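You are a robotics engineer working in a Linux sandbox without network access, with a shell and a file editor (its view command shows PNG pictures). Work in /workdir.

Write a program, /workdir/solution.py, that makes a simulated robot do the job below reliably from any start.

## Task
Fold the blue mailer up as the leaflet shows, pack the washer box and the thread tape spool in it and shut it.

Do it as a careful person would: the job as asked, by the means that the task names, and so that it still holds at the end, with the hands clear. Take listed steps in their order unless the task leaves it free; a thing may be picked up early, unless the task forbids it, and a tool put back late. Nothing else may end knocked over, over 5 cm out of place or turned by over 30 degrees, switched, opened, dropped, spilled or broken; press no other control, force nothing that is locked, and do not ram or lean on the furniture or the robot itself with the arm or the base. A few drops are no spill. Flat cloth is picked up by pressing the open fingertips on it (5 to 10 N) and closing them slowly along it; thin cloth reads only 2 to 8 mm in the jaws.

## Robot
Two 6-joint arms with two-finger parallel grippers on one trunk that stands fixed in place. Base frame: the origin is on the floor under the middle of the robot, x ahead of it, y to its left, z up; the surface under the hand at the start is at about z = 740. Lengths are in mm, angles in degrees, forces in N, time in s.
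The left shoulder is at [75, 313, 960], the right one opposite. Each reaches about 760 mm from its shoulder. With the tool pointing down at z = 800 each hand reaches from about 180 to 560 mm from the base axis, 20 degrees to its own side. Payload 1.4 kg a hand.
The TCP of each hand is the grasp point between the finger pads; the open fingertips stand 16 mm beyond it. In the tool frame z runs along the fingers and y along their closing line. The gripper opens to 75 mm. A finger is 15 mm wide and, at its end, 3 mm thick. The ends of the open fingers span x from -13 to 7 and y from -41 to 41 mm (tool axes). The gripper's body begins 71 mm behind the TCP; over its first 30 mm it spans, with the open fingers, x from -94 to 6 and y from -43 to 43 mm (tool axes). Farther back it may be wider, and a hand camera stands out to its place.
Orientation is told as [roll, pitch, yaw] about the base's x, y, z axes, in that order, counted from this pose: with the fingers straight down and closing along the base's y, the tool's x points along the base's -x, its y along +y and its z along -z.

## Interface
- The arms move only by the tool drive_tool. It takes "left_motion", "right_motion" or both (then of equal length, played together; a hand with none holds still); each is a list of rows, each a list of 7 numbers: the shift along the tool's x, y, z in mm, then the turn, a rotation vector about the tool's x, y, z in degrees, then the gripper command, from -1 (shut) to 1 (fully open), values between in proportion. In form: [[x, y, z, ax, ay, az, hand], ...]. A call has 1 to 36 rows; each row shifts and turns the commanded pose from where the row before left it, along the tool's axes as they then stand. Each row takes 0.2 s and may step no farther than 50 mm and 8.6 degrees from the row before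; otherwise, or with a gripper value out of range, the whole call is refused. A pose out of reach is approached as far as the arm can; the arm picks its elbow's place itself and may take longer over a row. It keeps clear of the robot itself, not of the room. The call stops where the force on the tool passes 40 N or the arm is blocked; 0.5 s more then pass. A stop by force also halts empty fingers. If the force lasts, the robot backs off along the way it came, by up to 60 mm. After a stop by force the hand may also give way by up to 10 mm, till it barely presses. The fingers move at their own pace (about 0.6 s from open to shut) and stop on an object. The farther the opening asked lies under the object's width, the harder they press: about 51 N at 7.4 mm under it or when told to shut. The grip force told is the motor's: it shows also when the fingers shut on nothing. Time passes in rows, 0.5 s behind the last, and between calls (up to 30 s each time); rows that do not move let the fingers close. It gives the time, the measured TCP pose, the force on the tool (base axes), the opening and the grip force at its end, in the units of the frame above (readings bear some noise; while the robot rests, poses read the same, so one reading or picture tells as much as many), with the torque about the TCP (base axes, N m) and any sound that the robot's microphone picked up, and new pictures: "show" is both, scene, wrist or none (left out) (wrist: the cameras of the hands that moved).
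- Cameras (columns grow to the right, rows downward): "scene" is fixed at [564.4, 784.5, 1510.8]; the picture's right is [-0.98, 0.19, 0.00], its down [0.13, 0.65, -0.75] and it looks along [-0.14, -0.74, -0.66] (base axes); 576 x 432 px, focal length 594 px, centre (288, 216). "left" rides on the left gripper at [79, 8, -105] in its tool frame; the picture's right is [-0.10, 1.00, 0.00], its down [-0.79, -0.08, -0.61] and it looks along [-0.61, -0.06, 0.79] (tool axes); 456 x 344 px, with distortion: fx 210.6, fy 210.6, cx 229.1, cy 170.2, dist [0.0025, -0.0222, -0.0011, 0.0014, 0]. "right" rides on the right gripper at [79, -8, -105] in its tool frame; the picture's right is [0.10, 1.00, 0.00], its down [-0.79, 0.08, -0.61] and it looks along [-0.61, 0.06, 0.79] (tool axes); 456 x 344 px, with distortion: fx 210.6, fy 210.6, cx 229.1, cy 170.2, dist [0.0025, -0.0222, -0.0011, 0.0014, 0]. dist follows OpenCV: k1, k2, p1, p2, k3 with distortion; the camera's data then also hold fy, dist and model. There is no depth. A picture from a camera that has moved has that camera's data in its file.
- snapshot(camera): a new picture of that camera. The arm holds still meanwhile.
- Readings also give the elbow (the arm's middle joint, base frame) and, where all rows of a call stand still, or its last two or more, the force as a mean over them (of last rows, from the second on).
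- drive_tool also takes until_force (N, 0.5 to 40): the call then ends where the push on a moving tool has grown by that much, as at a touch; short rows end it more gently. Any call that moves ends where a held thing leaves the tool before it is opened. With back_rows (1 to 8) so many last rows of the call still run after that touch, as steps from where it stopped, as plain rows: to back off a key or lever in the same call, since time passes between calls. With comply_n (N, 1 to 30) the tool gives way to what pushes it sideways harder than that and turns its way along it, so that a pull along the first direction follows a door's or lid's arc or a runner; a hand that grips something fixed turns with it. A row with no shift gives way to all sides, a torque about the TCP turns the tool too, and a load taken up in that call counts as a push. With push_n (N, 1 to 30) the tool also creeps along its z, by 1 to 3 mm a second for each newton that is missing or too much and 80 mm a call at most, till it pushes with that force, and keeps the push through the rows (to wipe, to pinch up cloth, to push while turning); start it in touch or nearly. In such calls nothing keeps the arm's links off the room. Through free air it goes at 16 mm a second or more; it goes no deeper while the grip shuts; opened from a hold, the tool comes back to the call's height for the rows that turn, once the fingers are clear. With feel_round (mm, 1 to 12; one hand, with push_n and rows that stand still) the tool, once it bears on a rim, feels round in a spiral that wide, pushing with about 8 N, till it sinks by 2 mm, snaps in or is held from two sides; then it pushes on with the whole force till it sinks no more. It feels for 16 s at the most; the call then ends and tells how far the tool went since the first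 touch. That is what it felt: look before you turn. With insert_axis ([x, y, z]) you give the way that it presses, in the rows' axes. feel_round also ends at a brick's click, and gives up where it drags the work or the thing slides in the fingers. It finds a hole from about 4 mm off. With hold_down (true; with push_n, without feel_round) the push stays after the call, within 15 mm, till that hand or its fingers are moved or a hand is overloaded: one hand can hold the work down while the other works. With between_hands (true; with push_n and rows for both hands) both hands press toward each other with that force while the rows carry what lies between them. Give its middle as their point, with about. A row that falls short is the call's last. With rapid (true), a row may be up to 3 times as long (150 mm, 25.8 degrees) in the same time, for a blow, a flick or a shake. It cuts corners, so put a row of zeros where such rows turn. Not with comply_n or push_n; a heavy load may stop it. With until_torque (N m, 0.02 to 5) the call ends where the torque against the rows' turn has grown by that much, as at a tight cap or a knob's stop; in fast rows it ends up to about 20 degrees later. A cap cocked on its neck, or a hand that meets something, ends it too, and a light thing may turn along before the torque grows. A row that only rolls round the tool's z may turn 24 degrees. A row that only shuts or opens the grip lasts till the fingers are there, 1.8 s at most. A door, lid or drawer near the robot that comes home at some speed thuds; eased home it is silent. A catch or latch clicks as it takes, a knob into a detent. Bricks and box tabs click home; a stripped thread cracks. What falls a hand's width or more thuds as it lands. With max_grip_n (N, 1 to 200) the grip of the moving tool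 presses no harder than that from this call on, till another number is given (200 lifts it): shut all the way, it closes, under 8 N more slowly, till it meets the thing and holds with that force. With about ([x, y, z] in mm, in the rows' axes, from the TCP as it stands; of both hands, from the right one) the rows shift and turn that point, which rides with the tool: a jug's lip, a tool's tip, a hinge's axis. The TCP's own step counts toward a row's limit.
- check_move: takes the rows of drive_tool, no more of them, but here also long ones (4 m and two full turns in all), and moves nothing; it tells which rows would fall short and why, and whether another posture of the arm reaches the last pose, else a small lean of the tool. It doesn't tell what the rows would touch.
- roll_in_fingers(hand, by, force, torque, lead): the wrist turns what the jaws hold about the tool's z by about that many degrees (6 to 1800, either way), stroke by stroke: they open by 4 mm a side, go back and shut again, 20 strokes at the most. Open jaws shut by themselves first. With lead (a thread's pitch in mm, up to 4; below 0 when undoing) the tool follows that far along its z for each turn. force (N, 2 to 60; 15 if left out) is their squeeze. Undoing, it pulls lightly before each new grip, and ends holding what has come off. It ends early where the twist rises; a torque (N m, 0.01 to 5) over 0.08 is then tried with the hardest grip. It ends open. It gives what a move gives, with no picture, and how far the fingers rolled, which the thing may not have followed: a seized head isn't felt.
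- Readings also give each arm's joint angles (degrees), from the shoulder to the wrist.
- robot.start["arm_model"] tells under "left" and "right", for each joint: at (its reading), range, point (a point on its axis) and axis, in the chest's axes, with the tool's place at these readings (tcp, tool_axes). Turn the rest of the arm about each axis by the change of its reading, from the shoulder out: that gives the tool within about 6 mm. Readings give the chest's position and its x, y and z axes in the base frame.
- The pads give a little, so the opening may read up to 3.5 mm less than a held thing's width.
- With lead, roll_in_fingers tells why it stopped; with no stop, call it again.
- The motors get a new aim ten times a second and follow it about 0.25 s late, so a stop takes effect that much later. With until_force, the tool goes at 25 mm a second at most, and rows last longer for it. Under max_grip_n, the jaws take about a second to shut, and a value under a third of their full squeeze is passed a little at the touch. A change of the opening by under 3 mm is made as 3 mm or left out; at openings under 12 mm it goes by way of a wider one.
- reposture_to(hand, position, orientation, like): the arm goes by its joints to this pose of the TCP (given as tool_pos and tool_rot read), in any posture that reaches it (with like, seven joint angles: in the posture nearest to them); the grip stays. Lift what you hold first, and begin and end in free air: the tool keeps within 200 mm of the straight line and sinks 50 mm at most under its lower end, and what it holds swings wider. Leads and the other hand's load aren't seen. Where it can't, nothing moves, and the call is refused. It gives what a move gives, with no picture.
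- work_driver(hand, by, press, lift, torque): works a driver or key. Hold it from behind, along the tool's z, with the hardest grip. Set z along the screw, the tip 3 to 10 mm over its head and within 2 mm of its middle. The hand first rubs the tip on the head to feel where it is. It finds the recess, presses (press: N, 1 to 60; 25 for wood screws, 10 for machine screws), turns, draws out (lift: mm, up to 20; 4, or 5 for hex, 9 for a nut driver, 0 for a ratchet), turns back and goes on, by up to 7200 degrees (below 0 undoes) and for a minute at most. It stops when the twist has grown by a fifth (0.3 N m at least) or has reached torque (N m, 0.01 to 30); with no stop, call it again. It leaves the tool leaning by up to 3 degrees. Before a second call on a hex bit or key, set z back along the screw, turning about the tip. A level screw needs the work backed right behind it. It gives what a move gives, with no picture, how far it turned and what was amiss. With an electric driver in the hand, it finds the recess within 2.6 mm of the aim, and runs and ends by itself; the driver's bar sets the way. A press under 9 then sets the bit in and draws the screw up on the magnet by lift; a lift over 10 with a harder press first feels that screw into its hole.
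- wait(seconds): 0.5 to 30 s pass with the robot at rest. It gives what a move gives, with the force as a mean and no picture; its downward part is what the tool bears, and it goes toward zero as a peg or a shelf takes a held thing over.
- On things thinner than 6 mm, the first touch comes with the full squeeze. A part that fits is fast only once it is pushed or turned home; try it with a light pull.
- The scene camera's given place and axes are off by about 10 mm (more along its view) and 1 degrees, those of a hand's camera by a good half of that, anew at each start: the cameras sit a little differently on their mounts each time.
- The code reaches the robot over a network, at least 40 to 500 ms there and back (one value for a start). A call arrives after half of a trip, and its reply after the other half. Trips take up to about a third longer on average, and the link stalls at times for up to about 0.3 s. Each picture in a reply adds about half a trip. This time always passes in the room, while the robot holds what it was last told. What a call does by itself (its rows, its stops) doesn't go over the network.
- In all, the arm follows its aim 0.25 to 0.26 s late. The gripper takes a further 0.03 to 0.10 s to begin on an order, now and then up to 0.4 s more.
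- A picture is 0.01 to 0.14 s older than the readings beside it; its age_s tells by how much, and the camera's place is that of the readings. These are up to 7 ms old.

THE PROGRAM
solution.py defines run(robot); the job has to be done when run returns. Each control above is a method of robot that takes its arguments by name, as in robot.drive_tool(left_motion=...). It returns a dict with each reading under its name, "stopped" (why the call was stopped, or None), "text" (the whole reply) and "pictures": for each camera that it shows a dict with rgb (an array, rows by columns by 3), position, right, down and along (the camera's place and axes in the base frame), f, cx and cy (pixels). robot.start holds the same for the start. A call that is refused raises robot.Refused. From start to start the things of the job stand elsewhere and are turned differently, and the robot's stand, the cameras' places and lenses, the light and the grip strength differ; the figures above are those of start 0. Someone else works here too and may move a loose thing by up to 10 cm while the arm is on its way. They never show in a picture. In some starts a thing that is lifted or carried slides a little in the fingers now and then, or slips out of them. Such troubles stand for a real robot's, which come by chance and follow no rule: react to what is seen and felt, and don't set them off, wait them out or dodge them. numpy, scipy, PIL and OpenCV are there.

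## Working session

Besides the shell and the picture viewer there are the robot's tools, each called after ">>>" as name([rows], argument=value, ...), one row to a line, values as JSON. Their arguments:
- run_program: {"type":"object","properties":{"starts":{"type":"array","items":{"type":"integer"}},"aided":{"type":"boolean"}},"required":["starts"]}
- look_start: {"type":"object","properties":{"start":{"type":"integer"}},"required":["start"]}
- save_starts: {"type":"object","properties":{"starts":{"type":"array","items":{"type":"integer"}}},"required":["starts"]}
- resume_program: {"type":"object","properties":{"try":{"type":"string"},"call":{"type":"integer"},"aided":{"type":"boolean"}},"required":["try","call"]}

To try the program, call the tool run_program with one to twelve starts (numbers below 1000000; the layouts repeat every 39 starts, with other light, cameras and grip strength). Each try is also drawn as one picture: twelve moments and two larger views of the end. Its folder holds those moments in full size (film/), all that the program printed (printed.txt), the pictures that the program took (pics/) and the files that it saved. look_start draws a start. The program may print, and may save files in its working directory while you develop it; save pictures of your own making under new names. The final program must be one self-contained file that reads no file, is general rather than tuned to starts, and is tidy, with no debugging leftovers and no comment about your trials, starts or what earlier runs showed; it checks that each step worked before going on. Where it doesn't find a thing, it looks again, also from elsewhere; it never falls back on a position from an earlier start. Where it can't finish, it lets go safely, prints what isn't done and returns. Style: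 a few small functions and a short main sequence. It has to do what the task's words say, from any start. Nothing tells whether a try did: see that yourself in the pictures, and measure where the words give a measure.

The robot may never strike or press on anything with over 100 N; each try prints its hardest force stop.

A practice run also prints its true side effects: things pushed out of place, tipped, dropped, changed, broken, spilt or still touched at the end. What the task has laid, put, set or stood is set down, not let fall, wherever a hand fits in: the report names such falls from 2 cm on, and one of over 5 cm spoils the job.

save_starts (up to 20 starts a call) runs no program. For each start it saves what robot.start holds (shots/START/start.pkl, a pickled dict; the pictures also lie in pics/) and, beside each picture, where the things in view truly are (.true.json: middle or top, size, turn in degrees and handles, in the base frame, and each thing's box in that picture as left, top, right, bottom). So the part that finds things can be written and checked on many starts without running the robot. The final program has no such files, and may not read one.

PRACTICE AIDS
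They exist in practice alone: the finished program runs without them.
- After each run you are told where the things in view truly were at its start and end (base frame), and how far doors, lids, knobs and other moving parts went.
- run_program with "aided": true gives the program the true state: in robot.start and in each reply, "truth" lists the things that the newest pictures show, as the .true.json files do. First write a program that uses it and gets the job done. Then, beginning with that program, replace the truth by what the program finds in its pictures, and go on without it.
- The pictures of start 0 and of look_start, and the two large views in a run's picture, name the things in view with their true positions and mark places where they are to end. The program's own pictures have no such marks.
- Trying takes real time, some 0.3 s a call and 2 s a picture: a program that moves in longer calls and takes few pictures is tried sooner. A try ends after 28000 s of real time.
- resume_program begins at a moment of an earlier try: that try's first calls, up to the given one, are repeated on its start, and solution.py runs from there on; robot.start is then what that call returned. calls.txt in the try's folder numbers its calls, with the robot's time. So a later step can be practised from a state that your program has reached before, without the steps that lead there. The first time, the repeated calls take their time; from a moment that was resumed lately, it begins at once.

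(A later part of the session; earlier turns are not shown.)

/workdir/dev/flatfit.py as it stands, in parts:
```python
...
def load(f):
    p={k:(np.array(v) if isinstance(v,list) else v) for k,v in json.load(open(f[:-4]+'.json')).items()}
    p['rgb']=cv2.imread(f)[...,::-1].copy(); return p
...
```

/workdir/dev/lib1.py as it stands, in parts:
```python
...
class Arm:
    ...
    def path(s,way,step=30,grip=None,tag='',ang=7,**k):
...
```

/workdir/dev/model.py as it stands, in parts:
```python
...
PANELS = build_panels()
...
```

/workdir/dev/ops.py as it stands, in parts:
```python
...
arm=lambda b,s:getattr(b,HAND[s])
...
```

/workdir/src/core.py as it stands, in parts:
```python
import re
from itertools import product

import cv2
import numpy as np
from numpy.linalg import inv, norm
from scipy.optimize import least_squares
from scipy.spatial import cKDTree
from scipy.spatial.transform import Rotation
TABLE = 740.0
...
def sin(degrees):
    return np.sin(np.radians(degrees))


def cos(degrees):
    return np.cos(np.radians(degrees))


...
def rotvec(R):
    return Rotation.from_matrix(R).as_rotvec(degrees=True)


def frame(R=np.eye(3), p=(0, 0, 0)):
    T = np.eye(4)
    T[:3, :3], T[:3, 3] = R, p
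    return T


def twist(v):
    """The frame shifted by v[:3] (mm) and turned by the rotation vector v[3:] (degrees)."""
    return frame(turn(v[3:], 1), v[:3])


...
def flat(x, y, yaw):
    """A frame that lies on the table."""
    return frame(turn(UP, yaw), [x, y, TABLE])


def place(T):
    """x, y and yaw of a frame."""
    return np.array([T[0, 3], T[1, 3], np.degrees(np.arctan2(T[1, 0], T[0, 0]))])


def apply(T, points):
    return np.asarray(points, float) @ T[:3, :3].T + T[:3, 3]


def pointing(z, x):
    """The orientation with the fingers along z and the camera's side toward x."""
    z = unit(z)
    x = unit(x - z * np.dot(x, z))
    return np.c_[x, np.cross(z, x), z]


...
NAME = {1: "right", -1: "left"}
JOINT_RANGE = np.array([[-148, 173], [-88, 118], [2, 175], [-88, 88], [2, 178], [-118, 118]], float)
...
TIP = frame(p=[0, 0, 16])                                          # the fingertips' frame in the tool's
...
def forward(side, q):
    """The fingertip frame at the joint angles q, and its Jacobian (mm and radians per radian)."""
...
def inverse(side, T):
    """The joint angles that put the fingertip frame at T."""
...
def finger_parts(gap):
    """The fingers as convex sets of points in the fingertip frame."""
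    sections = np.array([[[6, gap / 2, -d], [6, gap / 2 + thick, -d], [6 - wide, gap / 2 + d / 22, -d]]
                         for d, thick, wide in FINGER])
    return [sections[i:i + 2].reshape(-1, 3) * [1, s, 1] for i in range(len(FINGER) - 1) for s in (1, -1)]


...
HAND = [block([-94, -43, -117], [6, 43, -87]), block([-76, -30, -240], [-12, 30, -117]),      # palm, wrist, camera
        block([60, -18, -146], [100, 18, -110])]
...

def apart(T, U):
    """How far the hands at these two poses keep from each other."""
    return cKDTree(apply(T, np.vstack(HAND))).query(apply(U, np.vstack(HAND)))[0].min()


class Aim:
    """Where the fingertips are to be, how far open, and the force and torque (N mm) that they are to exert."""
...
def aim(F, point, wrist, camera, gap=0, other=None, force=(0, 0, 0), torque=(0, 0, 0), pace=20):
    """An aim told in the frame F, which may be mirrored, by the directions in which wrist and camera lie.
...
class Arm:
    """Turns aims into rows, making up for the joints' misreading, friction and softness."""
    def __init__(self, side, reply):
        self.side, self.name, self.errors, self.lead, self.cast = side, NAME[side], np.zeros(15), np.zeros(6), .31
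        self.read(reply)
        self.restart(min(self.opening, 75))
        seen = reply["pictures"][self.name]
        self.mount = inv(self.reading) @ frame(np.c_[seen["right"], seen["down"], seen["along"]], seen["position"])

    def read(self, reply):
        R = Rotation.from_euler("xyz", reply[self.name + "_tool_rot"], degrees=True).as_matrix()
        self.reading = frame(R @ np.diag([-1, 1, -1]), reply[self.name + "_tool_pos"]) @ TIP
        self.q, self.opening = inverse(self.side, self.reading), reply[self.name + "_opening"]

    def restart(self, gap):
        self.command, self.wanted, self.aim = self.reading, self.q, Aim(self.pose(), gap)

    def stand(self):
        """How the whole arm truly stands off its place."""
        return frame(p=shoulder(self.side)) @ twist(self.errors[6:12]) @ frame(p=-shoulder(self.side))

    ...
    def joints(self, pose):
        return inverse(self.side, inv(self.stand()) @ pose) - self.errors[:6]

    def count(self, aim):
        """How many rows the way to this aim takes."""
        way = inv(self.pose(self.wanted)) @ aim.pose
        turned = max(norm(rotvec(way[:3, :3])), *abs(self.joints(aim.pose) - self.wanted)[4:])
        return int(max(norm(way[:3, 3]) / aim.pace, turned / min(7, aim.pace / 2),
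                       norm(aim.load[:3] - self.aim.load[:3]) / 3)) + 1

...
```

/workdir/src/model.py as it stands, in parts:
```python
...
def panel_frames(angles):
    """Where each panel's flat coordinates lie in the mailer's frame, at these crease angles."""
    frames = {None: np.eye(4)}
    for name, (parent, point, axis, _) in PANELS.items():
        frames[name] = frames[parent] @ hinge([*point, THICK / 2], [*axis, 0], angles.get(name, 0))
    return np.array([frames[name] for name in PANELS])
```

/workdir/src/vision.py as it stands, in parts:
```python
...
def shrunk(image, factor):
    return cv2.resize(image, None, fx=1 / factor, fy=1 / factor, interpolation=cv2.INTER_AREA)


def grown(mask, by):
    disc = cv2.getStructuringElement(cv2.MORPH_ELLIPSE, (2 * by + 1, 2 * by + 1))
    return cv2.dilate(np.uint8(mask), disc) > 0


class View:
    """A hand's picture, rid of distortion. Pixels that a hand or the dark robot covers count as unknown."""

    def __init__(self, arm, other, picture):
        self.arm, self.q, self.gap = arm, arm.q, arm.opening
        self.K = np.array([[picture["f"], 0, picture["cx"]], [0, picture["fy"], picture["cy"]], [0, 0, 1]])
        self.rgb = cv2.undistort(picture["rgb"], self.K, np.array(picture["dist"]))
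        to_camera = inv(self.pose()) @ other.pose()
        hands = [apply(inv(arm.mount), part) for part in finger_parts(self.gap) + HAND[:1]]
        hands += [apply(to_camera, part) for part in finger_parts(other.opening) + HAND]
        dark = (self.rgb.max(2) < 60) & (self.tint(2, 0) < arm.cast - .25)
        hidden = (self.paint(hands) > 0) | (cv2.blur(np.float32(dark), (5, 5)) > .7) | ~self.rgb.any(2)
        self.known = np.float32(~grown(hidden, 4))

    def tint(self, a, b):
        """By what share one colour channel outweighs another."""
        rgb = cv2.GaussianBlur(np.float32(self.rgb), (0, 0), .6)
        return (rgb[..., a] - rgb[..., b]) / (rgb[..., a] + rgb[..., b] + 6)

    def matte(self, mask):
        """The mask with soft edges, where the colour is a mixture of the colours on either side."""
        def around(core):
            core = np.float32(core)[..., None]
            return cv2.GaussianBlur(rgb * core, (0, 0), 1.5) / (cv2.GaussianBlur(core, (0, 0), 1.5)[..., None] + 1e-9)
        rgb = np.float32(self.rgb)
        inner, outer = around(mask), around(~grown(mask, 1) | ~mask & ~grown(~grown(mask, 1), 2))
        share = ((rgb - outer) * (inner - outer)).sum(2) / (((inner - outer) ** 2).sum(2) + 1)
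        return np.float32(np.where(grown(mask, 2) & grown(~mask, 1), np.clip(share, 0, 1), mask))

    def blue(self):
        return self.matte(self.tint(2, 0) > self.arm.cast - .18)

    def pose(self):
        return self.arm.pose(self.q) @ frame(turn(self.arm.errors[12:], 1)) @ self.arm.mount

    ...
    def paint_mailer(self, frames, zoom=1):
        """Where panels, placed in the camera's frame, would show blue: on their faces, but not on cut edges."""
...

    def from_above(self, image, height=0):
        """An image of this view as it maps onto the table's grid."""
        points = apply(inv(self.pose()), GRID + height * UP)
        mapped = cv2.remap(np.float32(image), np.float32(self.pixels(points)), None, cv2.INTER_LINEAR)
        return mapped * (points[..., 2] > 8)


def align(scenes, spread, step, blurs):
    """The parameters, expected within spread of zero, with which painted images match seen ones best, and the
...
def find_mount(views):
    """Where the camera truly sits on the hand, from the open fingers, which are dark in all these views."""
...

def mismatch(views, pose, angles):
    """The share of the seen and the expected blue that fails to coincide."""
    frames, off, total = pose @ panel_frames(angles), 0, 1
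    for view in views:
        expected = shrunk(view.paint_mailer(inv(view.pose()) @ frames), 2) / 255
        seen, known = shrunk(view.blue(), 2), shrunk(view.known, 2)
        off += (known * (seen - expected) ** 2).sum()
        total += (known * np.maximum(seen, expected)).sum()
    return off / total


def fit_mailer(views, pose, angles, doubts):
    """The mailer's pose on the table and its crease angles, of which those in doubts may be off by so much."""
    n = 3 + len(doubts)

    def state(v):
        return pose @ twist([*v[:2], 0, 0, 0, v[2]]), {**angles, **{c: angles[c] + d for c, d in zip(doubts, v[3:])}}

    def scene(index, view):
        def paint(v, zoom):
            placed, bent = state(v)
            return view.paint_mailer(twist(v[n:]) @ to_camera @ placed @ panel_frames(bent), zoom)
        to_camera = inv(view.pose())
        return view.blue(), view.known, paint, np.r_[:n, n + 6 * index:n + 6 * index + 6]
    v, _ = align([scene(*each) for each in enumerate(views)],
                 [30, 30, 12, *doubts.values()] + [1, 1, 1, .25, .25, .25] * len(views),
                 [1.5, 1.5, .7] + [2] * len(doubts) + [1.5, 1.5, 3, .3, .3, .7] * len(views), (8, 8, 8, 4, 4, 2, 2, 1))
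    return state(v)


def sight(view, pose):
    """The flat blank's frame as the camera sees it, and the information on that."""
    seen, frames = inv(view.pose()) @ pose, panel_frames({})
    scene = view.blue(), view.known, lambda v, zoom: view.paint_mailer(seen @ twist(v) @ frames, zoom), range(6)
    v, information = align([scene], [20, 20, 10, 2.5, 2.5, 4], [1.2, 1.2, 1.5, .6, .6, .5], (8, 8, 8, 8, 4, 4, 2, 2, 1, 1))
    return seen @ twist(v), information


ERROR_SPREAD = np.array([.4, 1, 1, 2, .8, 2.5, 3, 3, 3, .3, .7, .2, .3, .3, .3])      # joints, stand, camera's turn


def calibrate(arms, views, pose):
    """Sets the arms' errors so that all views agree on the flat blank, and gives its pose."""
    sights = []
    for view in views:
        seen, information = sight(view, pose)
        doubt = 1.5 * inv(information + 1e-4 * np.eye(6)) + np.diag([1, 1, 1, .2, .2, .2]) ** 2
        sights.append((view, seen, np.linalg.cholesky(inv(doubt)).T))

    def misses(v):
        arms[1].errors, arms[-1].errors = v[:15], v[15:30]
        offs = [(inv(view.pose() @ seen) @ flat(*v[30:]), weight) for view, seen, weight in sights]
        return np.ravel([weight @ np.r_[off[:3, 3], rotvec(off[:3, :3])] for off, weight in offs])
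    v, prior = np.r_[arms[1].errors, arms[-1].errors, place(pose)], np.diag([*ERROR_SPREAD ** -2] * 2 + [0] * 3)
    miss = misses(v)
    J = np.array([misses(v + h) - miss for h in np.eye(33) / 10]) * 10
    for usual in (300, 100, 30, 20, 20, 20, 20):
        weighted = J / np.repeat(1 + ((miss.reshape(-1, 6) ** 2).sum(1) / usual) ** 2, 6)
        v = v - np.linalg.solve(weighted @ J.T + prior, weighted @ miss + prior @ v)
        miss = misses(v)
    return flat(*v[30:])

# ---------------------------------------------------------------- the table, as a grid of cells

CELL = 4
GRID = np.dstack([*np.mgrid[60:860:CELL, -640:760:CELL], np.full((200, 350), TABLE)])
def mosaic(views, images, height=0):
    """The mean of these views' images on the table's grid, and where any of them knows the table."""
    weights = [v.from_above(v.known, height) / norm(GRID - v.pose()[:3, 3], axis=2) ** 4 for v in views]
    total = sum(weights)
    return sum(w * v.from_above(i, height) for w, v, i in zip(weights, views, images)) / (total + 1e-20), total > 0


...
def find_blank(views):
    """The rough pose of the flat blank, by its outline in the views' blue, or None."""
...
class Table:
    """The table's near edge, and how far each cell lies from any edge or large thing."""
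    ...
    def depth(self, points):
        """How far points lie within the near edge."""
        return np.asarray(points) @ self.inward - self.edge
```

```bash
cd /workdir; cut -c1-150 runs/044_start0/printed.txt; cut -c1-150 runs/045_start0/printed.txt;  cut -c1-150 runs/043_start0/printed.txt | head -50; python3 - <<'E'
import json,glob,pickle
z=set();c=set()
for k in range(39):
    for f in glob.glob('/workdir/shots/%d/**/*.true.json'%k,recursive=True):
        d=json.load(open(f)); d=d if isinstance(d,list) else d.get('things',d)
        for t in d:
            if t['name'] in('blue mailer','washer box','thread tape spool'): z.add((t['name'],*t['foot_top_z'],*t['size']))
    s=pickle.load(open('/workdir/shots/%d/start.pkl'%k,'rb')); c.add(tuple(round(v) for v in s['chest position']))
print(z,c)
E
```

```text
#181 t18 r p [  2.1  18.1 149.5] e [ 2.1 -0.8 -4.7] r [-0. -0.  0.] F [ 0.5 -0.4 -0.8] o 49.0 g 0.1
       lid=12 flap=100 wingL=95 wingR=94 back=91 [378.0, 7.0, 741.0] -90.0 0 M [378.   6.] -90.0 425.8
#182 t42 r p [  1.1  -6.8 128.8] e [1.1 7.4 5.9] r [ 2.  0. -0.] F [-0.2 -1.1 -3.7] o 52.2 g 1.3
       lid=24 flap=101 wingL=95 wingR=94 back=91 [377.0, 7.0, 741.0] -90.0 0 M [378.   6.] -90.0 427.3
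#183 t50 r p [  1.4 -27.1 103.9] e [ 1.4 -4.  -3. ] r [-1. -0. -0.] F [ 0.1  0.2 -3.4] o 39.0 g 2.2
       lid=50 flap=104 wingL=95 wingR=94 back=91 [373.0, 7.0, 741.0] -90.0 0 M [378.   6.] -90.0 428.7
  TEXT 184 stopped in row 2 (right hand): the held thing left the tool; the commanded pose is now the measured one ['stopped', 'text', 'time_s', "righ
  !! stopped in row 2 (right hand): the held thing left the tool; the commanded pose is now the measured one []
#185 t52 l p [-183.4  -28.6  150.1] e [ 0.6 -0.6  0.1] r [-0. -0. -0.] F [-0.3  0.   0.2] o 73.0 g 0.1
       lid=58 flap=114 wingL=95 wingR=94 back=91 [373.0, 7.0, 741.0] -90.0 0 M [378.   6.] -90.0 431.3
#186 t60 r p [  2.  -33.8  83.9] e [ 2.  -7.6 -7.7] r [-2. -0.  0.] F [ 0.4  0.5 -2.1] o 32.5 g 3.6
       lid=66 flap=112 wingL=95 wingR=94 back=91 [375.0, 7.0, 741.0] -90.0 0 M [378.   6.] -90.0 432.5
#187 t68 r p [  2.6 -37.6  73.8] e [ 2.6 -6.4 -6.4] r [-2. -1.  0.] F [ 0.1  0.5 -1.9] o 33.8 g 2.7
       lid=74 flap=102 wingL=95 wingR=94 back=91 [377.0, 6.0, 741.0] -90.0 0 M [378.   6.] -90.0 434.0
       lid=74 flap=102 wingL=95 wingR=94 back=91 [377.0, 6.0, 741.0] -90.0 0 M [378.   6.] -90.0 434.0
#188 s82 r p [  1.1 -46.3  60.4] e [1.1 1.8 0.5] r [ 0.  0. -0.] F [ 0.2 -0.9 -2. ] o 52.0 g 0.6
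       lid=80 flap=98 wingL=95 wingR=94 back=91 [376.0, 6.0, 741.0] -90.0 0 M [378.   6.] -90.0 435.5
#189 s90 r p [  2.1 -49.6  45.4] e [ 2.1 -0.5 -2. ] r [-0. -0. -0.] F [ 0.1 -0.4 -6.7] o 52.2 g 2.3
       lid=91 flap=88 wingL=95 wingR=94 back=91 [375.0, 5.0, 741.0] -90.0 0 M [378.   6.] -90.0 436.7
       lid=91 flap=88 wingL=95 wingR=94 back=91 [375.0, 5.0, 741.0] -90.0 0 M [378.   6.] -90.0 436.7
look shut 195
       lid=91 flap=88 wingL=95 wingR=94 back=91 [375.0, 5.0, 741.0] -90.0 0 M [378.   6.] -90.0 451.8
look later 199
       lid=91 flap=88? wingL=95 wingR=94 back=91 [375.0, 5.0, 741.0] -90.0 0 M [375.   5.] -90.0 451.8
#155 f10 r p [ 26.  53. 203.] e [ 1.   1.2 -3.5] r [ 0.  0. -0.] F [ 0.5 -1.2 -0.2] o 0.0 g 39.4
       lid=0 flap=5 wingL=1 wingR=94 back=90 [386.0, -3.0, 742.0] -92.0 0 M [391.    1.7] -89.7 366.0
#156 f32 r p [ 28.   43.7 200.5] e [ 3.   7.9 -1.9] r [ 2. -0. -0.] F [ 0.1 -3.  -0.6] o 0.0 g 39.0
       lid=1 flap=14 wingL=1 wingR=94 back=90 [385.0, -3.0, 741.0] -92.0 0 M [389.8   2.7] -90.2 367.1
   reached 22 r 38 extra 0.6
#157 f44 r p [ 29.4  36.2 197.8] e [4.4 8.8 0.2] r [ 2. -0. -0.] F [-0.6 -3.4 -2.4] o 0.0 g 39.2
       lid=1 flap=21 wingL=1 wingR=94 back=90 [385.0, -3.0, 742.0] -92.0 0 M [390.4   4. ] -90.1 368.0
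   reached 34 r 38 extra 1.3
#158 f55 r p [ 29.9  34.6 193.7] e [ 4.9 13.5  2. ] r [ 3. -0. -1.] F [-0.6 -4.4 -3.9] o 0.0 g 39.4
       lid=1 flap=22 wingL=1 wingR=94 back=90 [385.0, -3.0, 741.0] -92.0 0 M [390.7   4.6] -90.0 368.9
   reached 38 r 35 extra 2.5
#159 f60 r p [ 30.2  33.  192. ] e [ 5.2 13.9  2.8] r [ 3. -1. -1.] F [-0.9 -4.7 -5.1] o 0.0 g 39.1
       lid=1 flap=25 wingL=1 wingR=94 back=90 [385.0, -3.0, 741.0] -92.0 0 M [390.4   4.6] -90.0 369.7
   reached 42 r 34 extra 3.7
#160 f64 r p [ 29.7  27.4 185.9] e [ 4.7 10.2 -0.9] r [ 2. -1. -1.] F [-0.5 -5.  -5.4] o 0.0 g 39.3
       lid=1 flap=40 wingL=2 wingR=94 back=90 [385.0, -3.0, 741.0] -92.0 0 M [390.4   4.8] -90.0 370.5
   reached 56 r 33 extra 4.0
#161 f77 r p [ 29.6  18.7 170.7] e [ 4.6  5.8 -6.9] r [ 1. -1. -0.] F [ 0.3 -3.7 -5.1] o 0.0 g 39.5
       lid=0 flap=79 wingL=2 wingR=94 back=90 [385.0, -3.0, 741.0] -92.0 0 M [390.2   4.8] -89.8 371.4
   reached 85 r 34 extra 3.5
#162 f102 r p [ 28.   23.5 155. ] e [ 3.  12.5 -5.1] r [ 2. -1. -0.] F [ 0.4 -0.8 -5.5] o 0.0 g 39.5
       lid=-0 flap=116 wingL=2 wingR=94 back=90 [384.0, -3.0, 741.0] -92.0 0 M [388.9   3.6] -90.0 372.4
   reached 116 r 28 extra 2.6
       lid=-1 flap=122 wingL=2 wingR=94 back=90 [383.0, -4.0, 741.0] -91.0 0 M [385.2   1.6] -90.6 372.4
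look flap 169
       lid=-1 flap=69 wingL=2 wingR=94 back=90 [384.0, -4.0, 741.0] -91.0 0 M [385.1   2.2] -90.2 387.6
== saved flap call 169
#170 flapgrip r p [ 45.7  34.  169.3] e [ 1.7 -0.8 -3.1] r [-0. -0. -0.] F [-0.7  0.8 -5.4] o 2.0 g 50.3
#171 w40 l p [-109.9   43.7  109.6] e [-2.9  7.9  1.9] r [2. 0. 1.] F [ 1.4 -2.8 -0.6] o 0.0 g 39.5
       lid=-2 flap=70 wingL=34 wingR=94 back=90 [383.0, -3.0, 741.0] -91.0 0 M [382.2  -6.2] -91.2 399.2
#172 w78 l p [-91.7  40.2 105.8] e [ 3.2 -3.5 -1.9] r [-1. -0. -0.] F [ 0.5 -1.4  1.6] o 46.0 g 0.0
       lid=-2 flap=71 wingL=95 wingR=94 back=90 [380.0, -1.0, 742.0] -91.0 1 M [383.7  -5.7] -91.4 400.5
#173 w135 l p [-55.4  45.2  99.4] e [-1.3  1.7  0.7] r [0. 0. 1.] F [ 1.1 -1.   0.2] o 29.5 g 1.1
       lid=-1 flap=71 wingL=138 wingR=94 back=90 [381.0, -1.0, 743.0] -91.0 2 M [382.3  -1.4] -90.6 402.1
#174 wing l p [-53.5  51.6  95.8] e [-4.7  2.2  0.2] r [0. 0. 1.] F [ 1.3 -0.7 -0.6] o 14.2 g 1.1
       lid=-0 flap=70 wingL=161 wingR=94 back=90 [381.0, -2.0, 743.0] -91.0 2 M [383.4  -2.4] -90.9 403.2
look wings 180
       lid=-1 flap=69 wingL=95 wingR=94 back=90 [378.0, 6.0, 741.0] -90.0 0 M [378.2   4.3] -89.5 420.2
== saved wings call 180
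#181 t25 r p [  3.2   0.  147.5] e [ 3.2 -0.1 -5.2] r [-0. -0.  0.] F [ 0.1 -0.4  0.8] o 64.2 g 0.0
       lid=2 flap=69 wingL=95 wingR=94 back=90 [359.0, 7.0, 741.0] -91.0 0 M [378.   6.] -90.0 425.8
#182 t48 r p [  3.1 -26.5 105.1] e [ 3.1 -0.4 -6.8] r [-0. -1.  0.] F [ 0.1 -0.7  0. ] o 50.2 g 0.5
       lid=2 flap=69 wingL=95 wingR=94 back=91 [324.0, 8.0, 741.0] -91.0 0 M [378.   6.] -90.0 427.4
#183 t51 r p [  4.5 -29.3  98.3] e [ 4.5 -5.1 -6.3] r [-1. -1.  0.] F [-0.  -0.1 -2.7] o 43.0 g 22.1
       lid=4 flap=74 wingL=95 wingR=94 back=91 [315.0, 9.0, 742.0] -91.0 0 M [378.   6.] -90.0 428.7
#184 t52 r p [  4.7 -26.   96.5] e [ 4.7 -5.1 -5.1] r [-1. -1.  0.] F [-0.4  0.5 -3.7] o 42.8 g 49.0
       lid=8 flap=80 wingL=95 wingR=94 back=91 [314.0, 8.0, 742.0] -91.0 0 M [378.   6.] -90.0 429.7
#185 t60 r p [  4.7 -25.3  95.1] e [4.7 0.5 4.5] r [ 1. -1.  0.] F [-1.1  1.2 -6.3] o 42.8 g 49.3
       lid=14 flap=85 wingL=95 wingR=94 back=91 [313.0, 8.0, 741.0] -90.0 0 M [378.   6.] -90.0 430.7
#186 t68 r p [  4.5 -22.2  94.3] e [ 4.5  8.5 15.1] r [ 4. -1. -1.] F [-1.6  1.7 -9.9] o 42.5 g 48.5
{('blue mailer', 740.0, 743.0, 176.0, 108.0, 3.0), ('washer box', 740.0, 758.0, 65.0, 45.0, 18.0), ('thread tape spool', 740.0, 756.0, 52.0, 52.0, 16.0)} {(0, 0, 960)}
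```

```bash
cd /workdir/src; cp vision.py old/vision2.py; cp core.py old/core2.py
python3 - <<'E'
import re
c=open('core.py').read()
c=c.replace("import re\nfrom itertools import product\n","import re\nfrom copy import copy\nfrom functools import cached_property\nfrom itertools import product\n").replace("from scipy.optimize import least_squares\n","")
c=c.replace('''def pointing(z, x):''','''def tilted(angle):
    """The direction that leans from the vertical toward x by this angle."""
    return np.array([sin(angle), 0, cos(angle)])


def pointing(z, x):''')
c=c.replace('''def apart(T, U):
    """How far the hands at these two poses keep from each other."""
    return cKDTree(apply(T, np.vstack(HAND))).query(apply(U, np.vstack(HAND)))[0].min()


''','''def camera_frame(picture):
    return frame(np.c_[picture["right"], picture["down"], picture["along"]], picture["position"])


''')
c=c.replace('''        seen = reply["pictures"][self.name]
        self.mount = inv(self.reading) @ frame(np.c_[seen["right"], seen["down"], seen["along"]], seen["position"])
''','''        self.mount = self.told_mount = inv(self.reading) @ camera_frame(reply["pictures"][self.name])
''')
c=c.replace('''    def restart(self, gap):
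        self.command, self.wanted, self.aim = self.reading, self.q, Aim(self.pose(), gap)
''','''    def restart(self, gap, lead=0):
        """Goes on from where the arm is, which is commanded to be so far ahead."""
        self.command, self.wanted, self.aim = forward(self.side, self.q + lead)[0], self.q, Aim(self.pose(), gap)
''')
c=c.replace('''        return inverse(self.side, inv(self.stand()) @ pose) - self.errors[:6]
''','''        return np.clip(inverse(self.side, inv(self.stand()) @ pose) - self.errors[:6], *(JOINT_RANGE + [1, -1]).T)
''')
c=c.replace('''self.aim.load[:3]) / 3)) + 1''','''self.aim.load[:3]) / 3)) + 1''')
open('core.py','w').write(c)

v=open('vision.py').read()
a=v.index('class View:'); b=v.index('    def tint(')
v=v[:a]+'''class View:
    """A hand's picture, rid of distortion."""

    def __init__(self, arm, other, picture):
        self.arm, self.gap, self.other = arm, arm.opening, copy(other)
        self.q = inverse(arm.side, camera_frame(picture) @ inv(arm.told_mount))
        self.K = np.array([[picture["f"], 0, picture["cx"]], [0, picture["fy"], picture["cy"]], [0, 0, 1]])
        self.rgb = cv2.undistort(picture["rgb"], self.K, np.array(picture["dist"]))

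    @cached_property
    def known(self):
        """The pixels that neither a hand nor the dark robot covers."""
        to_camera = inv(self.pose()) @ self.other.pose()
        hands = [apply(inv(self.arm.mount), part) for part in finger_parts(self.gap) + HAND[:1]]
        hands += [apply(to_camera, part) for part in finger_parts(self.other.opening) + HAND]
        dark = (self.rgb.max(2) < 60) & (self.tint(2, 0) < self.arm.cast - .25)
        hidden = (self.paint(hands) > 0) | (cv2.blur(np.float32(dark), (5, 5)) > .7) | ~self.rgb.any(2)
        return np.float32(~grown(hidden, 4))

    @cached_property
    def blue(self):
        return self.matte(self.tint(2, 0) > self.arm.cast - .18)

'''+v[b:]
v=v.replace('''    def blue(self):
        return self.matte(self.tint(2, 0) > self.arm.cast - .18)

    def pose''','''    def pose''')
v=v.replace('.blue()','.blue')
v=v.replace('''    def from_above(''','''    def point_at(self, pixel, height):
        """The point at this height over the table that shows at this pixel."""
        camera = self.pose()
        ray = camera[:3, :3] @ inv(self.K) @ [*pixel, 1]
        return camera[:3, 3] + ray * (TABLE + height - camera[2, 3]) / min(ray[2], -.01)

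    def from_above(''')
a=v.index('def mismatch('); b=v.index('def fit_mailer(')
v=v[:a]+'''def search_mailer(views, pose, angles, creases):
    """The mailer's rough pose and the rough angles of these creases, by trying out ever smaller changes."""
    scenes = [(view, inv(view.pose()), shrunk(view.blue, 2), shrunk(view.known, 2)) for view in views]

    def mismatch(pose, angles):
        frames = pose @ panel_frames(angles)
        return sum((known * (seen - view.paint_mailer(to_camera @ frames, .5) / 255) ** 2).sum()
                   for view, to_camera, seen, known in scenes) / len(views)
    moves = np.vstack([np.zeros(3), np.eye(3), -np.eye(3)])
    for step in (40, 40, 40, 20, 20, 20, 10, 10, 10):
        poses = [pose @ twist(step * np.array([x, y, 0, 0, 0, yaw / 3])) for x, y, yaw in moves]
        pose = min(poses, key=lambda each: mismatch(each, angles) + 30 * (each is not poses[0]))
        for crease in creases:
            tries = [{**angles, crease: np.clip(angles[crease] + d * step, 0, 120)} for d in (0, -2, -1, 1, 2)]
            angles = min(tries, key=lambda each: mismatch(pose, each) + 30 * (each is not tries[0]))
    return pose, angles


def agreement(view, painted, seen):
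    """The share of the painted and the nearby seen pixels that coincide."""
    painted = painted > 127
    return (view.known * seen * painted).sum() / ((view.known * np.maximum(seen, painted) * grown(painted, 10)).sum() + 20)


'''+v[b:]
a=v.index('def sight('); b=v.index('# ---------------------------------------------------------------- the table')
v=v[:a]+'''def sight(view, pose):
    """The view, the flat blank's frame as the camera sees it, and the weight of that."""
    seen, frames = inv(view.pose()) @ pose, panel_frames({})
    scene = view.blue, view.known, lambda v, zoom: view.paint_mailer(seen @ twist(v) @ frames, zoom), range(6)
    v, information = align([scene], [20, 20, 10, 2.5, 2.5, 4], [1.2, 1.2, 1.5, .6, .6, .5], (8, 8, 8, 8, 4, 4, 2, 2, 1, 1))
    doubt = 1.5 * inv(information + 1e-4 * np.eye(6)) + np.diag([1, 1, 1, .2, .2, .2]) ** 2
    return view, seen @ twist(v), np.linalg.cholesky(inv(doubt)).T


ERROR_SPREAD = np.array([.4, 1, 1, 2, .8, 2.5, 3, 3, 3, .3, .7, .2, .3, .3, .3])      # joints, stand, camera's turn


def calibrate(arms, groups, poses):
    """Sets the arms' errors so that the sights of each group agree on where the blank lay, and gives these poses."""
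    def misses(v):
        arms[1].errors, arms[-1].errors = v[:15], v[15:30]
        offs = [(inv(view.pose() @ seen) @ flat(*lay), weight)
                for group, lay in zip(groups, v[30:].reshape(-1, 3)) for view, seen, weight in group]
        return np.ravel([weight @ np.r_[off[:3, 3], rotvec(off[:3, :3])] for off, weight in offs])
    v = np.concatenate([arms[1].errors, arms[-1].errors, *map(place, poses)])
    prior, miss = np.diag([*ERROR_SPREAD ** -2] * 2 + [1e-6] * (len(v) - 30)), misses(v)
    J = np.array([misses(v + h) - miss for h in np.eye(len(v)) / 10]) * 10
    for usual in (3000, 300, 100, 30, 20, 20, 20):
        weighted = J / np.repeat(1 + ((miss.reshape(-1, 6) ** 2).sum(1) / usual) ** 2, 6)
        v = v - np.linalg.solve(weighted @ J.T + prior, weighted @ miss + prior @ v)
        miss = misses(v)
    return [flat(*lay) for lay in v[30:].reshape(-1, 3)]


'''+v[b:]
v+='''
    def room_at(self, points):
        cells = np.round((np.asarray(points)[..., :2] - GRID[0, 0, :2]) / CELL)
        return self.room[tuple(np.int32(np.clip(cells, 0, np.array(self.room.shape) - 1)).T)]


# ---------------------------------------------------------------- the goods

class Good:
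    """A thing to pack: its outline and height, the width at which it is gripped and its place in the box."""

    def __init__(self, name, outline, height, width, slot, tilts, shows):
        self.name, self.height, self.width, self.slot, self.tilts, self.shows = name, height, width, slot, tilts, shows
        self.solid, self.round = np.array([(x, y, z) for x, y in outline for z in (0, height)]), len(outline) > 4


GOODS = (Good("thread tape spool", [(26 * cos(a), 26 * sin(a)) for a in range(0, 360, 15)], 16, 52, 36, (22, 32, 42),
              lambda view: view.blue > .5),
         Good("washer box", list(product((-32.5, 32.5), (-22.5, 22.5))), 18, 45, -30, (18, 30),
              lambda view: (view.tint(1, 0) > .08) & (view.tint(1, 2) > 0)))


def fit_good(view, good, point, unknown):
    """How well the good's outline fits what stands out from the wood near this point, and its pose then."""
    def paint(pose, zoom=1):
        return view.paint([apply(inv(view.pose()) @ pose, good.solid)], zoom)
    poses = [flat(*point[:2], yaw) for yaw in range(0, 180, 180 if good.round else 15)]
    near, warmth = grown(paint(poses[0]), 25) & ~unknown, view.tint(0, 2)
    seen = view.matte((warmth < np.percentile(warmth[near], 75) / 2) & ~unknown)
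    pose = max(poses, key=lambda each: agreement(view, paint(each), seen))
    scene = seen, view.known * ~unknown, lambda v, zoom: paint(pose @ twist([*v[:3], 0, 0, v[3]]), zoom), range(4)
    v, _ = align([scene], [15, 15, 2, .1 if good.round else 15], [1.5, 1.5, 1.5, 3], (4, 4, 4, 2, 2, 2, 1, 1))
    pose = pose @ twist([*v[:3], 0, 0, v[3]])
    return agreement(view, paint(pose), seen), pose


def find_good(views, good, table, frames):
    """The good's pose on the table, beside the mailer whose panels lie at these frames, or None."""
    blobs = []
    for view in views:
        mailer = grown(view.paint_mailer(inv(view.pose()) @ frames), 5)
        _, _, stats, middles = cv2.connectedComponentsWithStats(np.uint8(grown(good.shows(view) * view.known * ~mailer, 2)))
        for area, middle in zip(stats[1:, 4], middles[1:]):
            point = view.point_at(middle, good.height - 4)
            if 500 < area * (norm(point - view.pose()[:3, 3]) / view.K[0, 0]) ** 2 < 9000 and table.room_at(point) > 8:
                blobs.append((area, view, point, mailer))
    for _, view, point, mailer in sorted(blobs, key=lambda blob: -blob[0])[:8]:
        fit, pose = fit_good(view, good, point, mailer)
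        if fit > .72:
            return flat(*place(pose))
    return None
'''
open('vision.py','w').write(v)
E
cat > tv.py <<'E'
# offline helpers
import pickle,glob,time,os,sys
for f in ('core','model','vision','cell','steps','dev'):
    if os.path.exists('/workdir/src/%s.py'%f): exec(open('/workdir/src/%s.py'%f).read())
np.set_printoptions(precision=1,suppress=True,linewidth=200)
def se3(v): return frame(Rotation.from_rotvec(v[3:]).as_matrix(),v[:3])
NOM={-1:inv(TIP)@se3([79.2,7.7,-104.2,-0.4964,-0.5475,1.6017]),1:inv(TIP)@se3([79.2,-7.8,-104.4,-0.5337,-0.4839,1.4153])}
def mkarms():
    A={}
    for h in NOM:
        a=Arm.__new__(Arm); a.side=h; a.name=NAME[h]; a.errors=np.zeros(15); a.mount=NOM[h]; a.cast=.31; A[h]=a
    return A
def loadold(f,A,cal=False):
    d=pickle.load(open(f,'rb'))
    for h,a in A.items():
        a.q=d['q'][a.name]; a.opening=d['op'][a.name]
        if cal: a.errors=np.r_[d['mis'][a.name],np.zeros(9)]; a.mount=inv(TIP)@d['mount'][a.name]
    s=-1 if d['cam']=='left' else 1
    A[s].told_mount=inv(forward(s,A[s].q)[0])@camera_frame(d['pic'])
    v=View(A[s],A[-s],d['pic']); v.d=d; return v
def overlay(v,img,gam=.7):
    o=(255*(v.rgb[...,::-1]/255)**gam*(.7+.3*v.known[...,None])).astype(np.uint8); e=cv2.morphologyEx(np.uint8(img),cv2.MORPH_GRADIENT,np.ones((2,2)))>0; o[e]=(0,0,255); return o
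def sheet(ims,cols,sc=1):
    ims=[cv2.resize(i if i.ndim==3 else np.dstack([i]*3),None,fx=sc,fy=sc,interpolation=cv2.INTER_AREA) for i in ims]
    while len(ims)%cols: ims.append(ims[0]*0)
    cv2.imwrite('/workdir/tmp/a.png',np.vstack([np.hstack(ims[i:i+cols]) for i in range(0,len(ims),cols)]))
def top_image(V): return np.dstack([mosaic(V,[v.rgb[...,c] for v in V])[0] for c in (2,1,0)]).astype(np.uint8)
E
cat > t1.py <<'E'
exec(open('tv.py').read()); ims=[]
for k in (18,22,33,4):
    fs=[f for f in sorted(glob.glob('/workdir/runs/046_start%d/v0*.pkl'%k)) if 'scene' not in f][:20]; A=mkarms(); t=time.time()
    V=[loadold(f,A) for f in fs[:6]]
    for h in A:
        W=[v for v in V if v.arm.side==h]; A[h].mount=find_mount(W); b=np.concatenate([v.tint(2,0).ravel() for v in W]); A[h].cast=np.median(b[b>.17])
    M=find_blank(V); t1=time.time(); M2,=calibrate(A,[[sight(v,M) for v in V]],[M]); t2=time.time(); T=Table(V,M2); tm=V[0].d['tm']
    print(k,place(M),place(M2),tm['centre'],tm['yaw'],'edge',np.degrees(np.arctan2(T.inward[1],T.inward[0])).round(),T.edge,'depth',T.depth(M2[:3,3]).round(),'t %.1f %.1f %.1f'%(t1-t,t2-t1,time.time()-t2))
    t=time.time(); G=[find_good(V,g,T,M2@panel_frames({})) for g in GOODS]; print('    ',[None if g is None else place(g) for g in G],time.time()-t)
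    t=time.time(); print('    ',place(search_mailer(V[2:4],M2@twist([70,-60,0,0,0,15]),dict.fromkeys(PANELS,0),())[0]),time.time()-t)
    im=top_image(V[:6]); im[abs(T.depth(GRID))<2]=(0,0,255); ims+=[im[::-1,::-1].copy(),np.uint8(np.clip(T.room*3,0,200)+55*(T.room>0))[::-1,::-1].copy()]
sheet(ims,2,1.5)
E
python3 t1.py; df -h /workdir | tail -1
```

```text
18 [ 408. -100. -136.] [ 422.8  -95.5 -134.6] [421.0, -96.0, 741.0] -135.0 edge -44.0 220 depth 150.0 t 1.1 1.1 0.3
     [array([588.1, 183. ,  -0. ]), array([580.8, 187.5, 152.8])] 0.250654935836792
     [ 419.7  -93.8 -133. ] 0.0977933406829834
22 [ 260. -124. -136.] [ 230.1 -130.1 -135.5] [244.0, -131.0, 741.0] -135.0 edge -46.0 96 depth 157.0 t 0.9 1.1 0.4
     [array([473.8,  37.2,  -0. ]), array([390.8, 131.8, 150.3])] 0.27042555809020996
     [ 234.3 -135.2 -133.8] 0.09889960289001465
33 [448.  84. -88.] [425.2  80.5 -90.8] [437.0, 83.0, 741.0] -90.0 edge -1.0 252 depth 172.0 t 1.1 1.1 0.4
     [array([419.2, 404.1,   0. ]), array([492.5, 587.6,  57.4])] 0.2732832431793213
     [421.8  79.6 -89.1] 0.10600137710571289
4 [ 524. -276.  120.] [ 512.7 -267.1  121.7] [519.0, -269.0, 741.0] 121.0 edge -44.0 264 depth 290.0 t 1.0 1.1 0.3
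     [array([671.6, -15.6,  -0. ]), array([587.5, 114.9,  22. ])] 0.2500617504119873
     [ 535.9 -253.2  133.3] 0.10363388061523438
/dev/vda        252G  2.4G   79G   3% /
```

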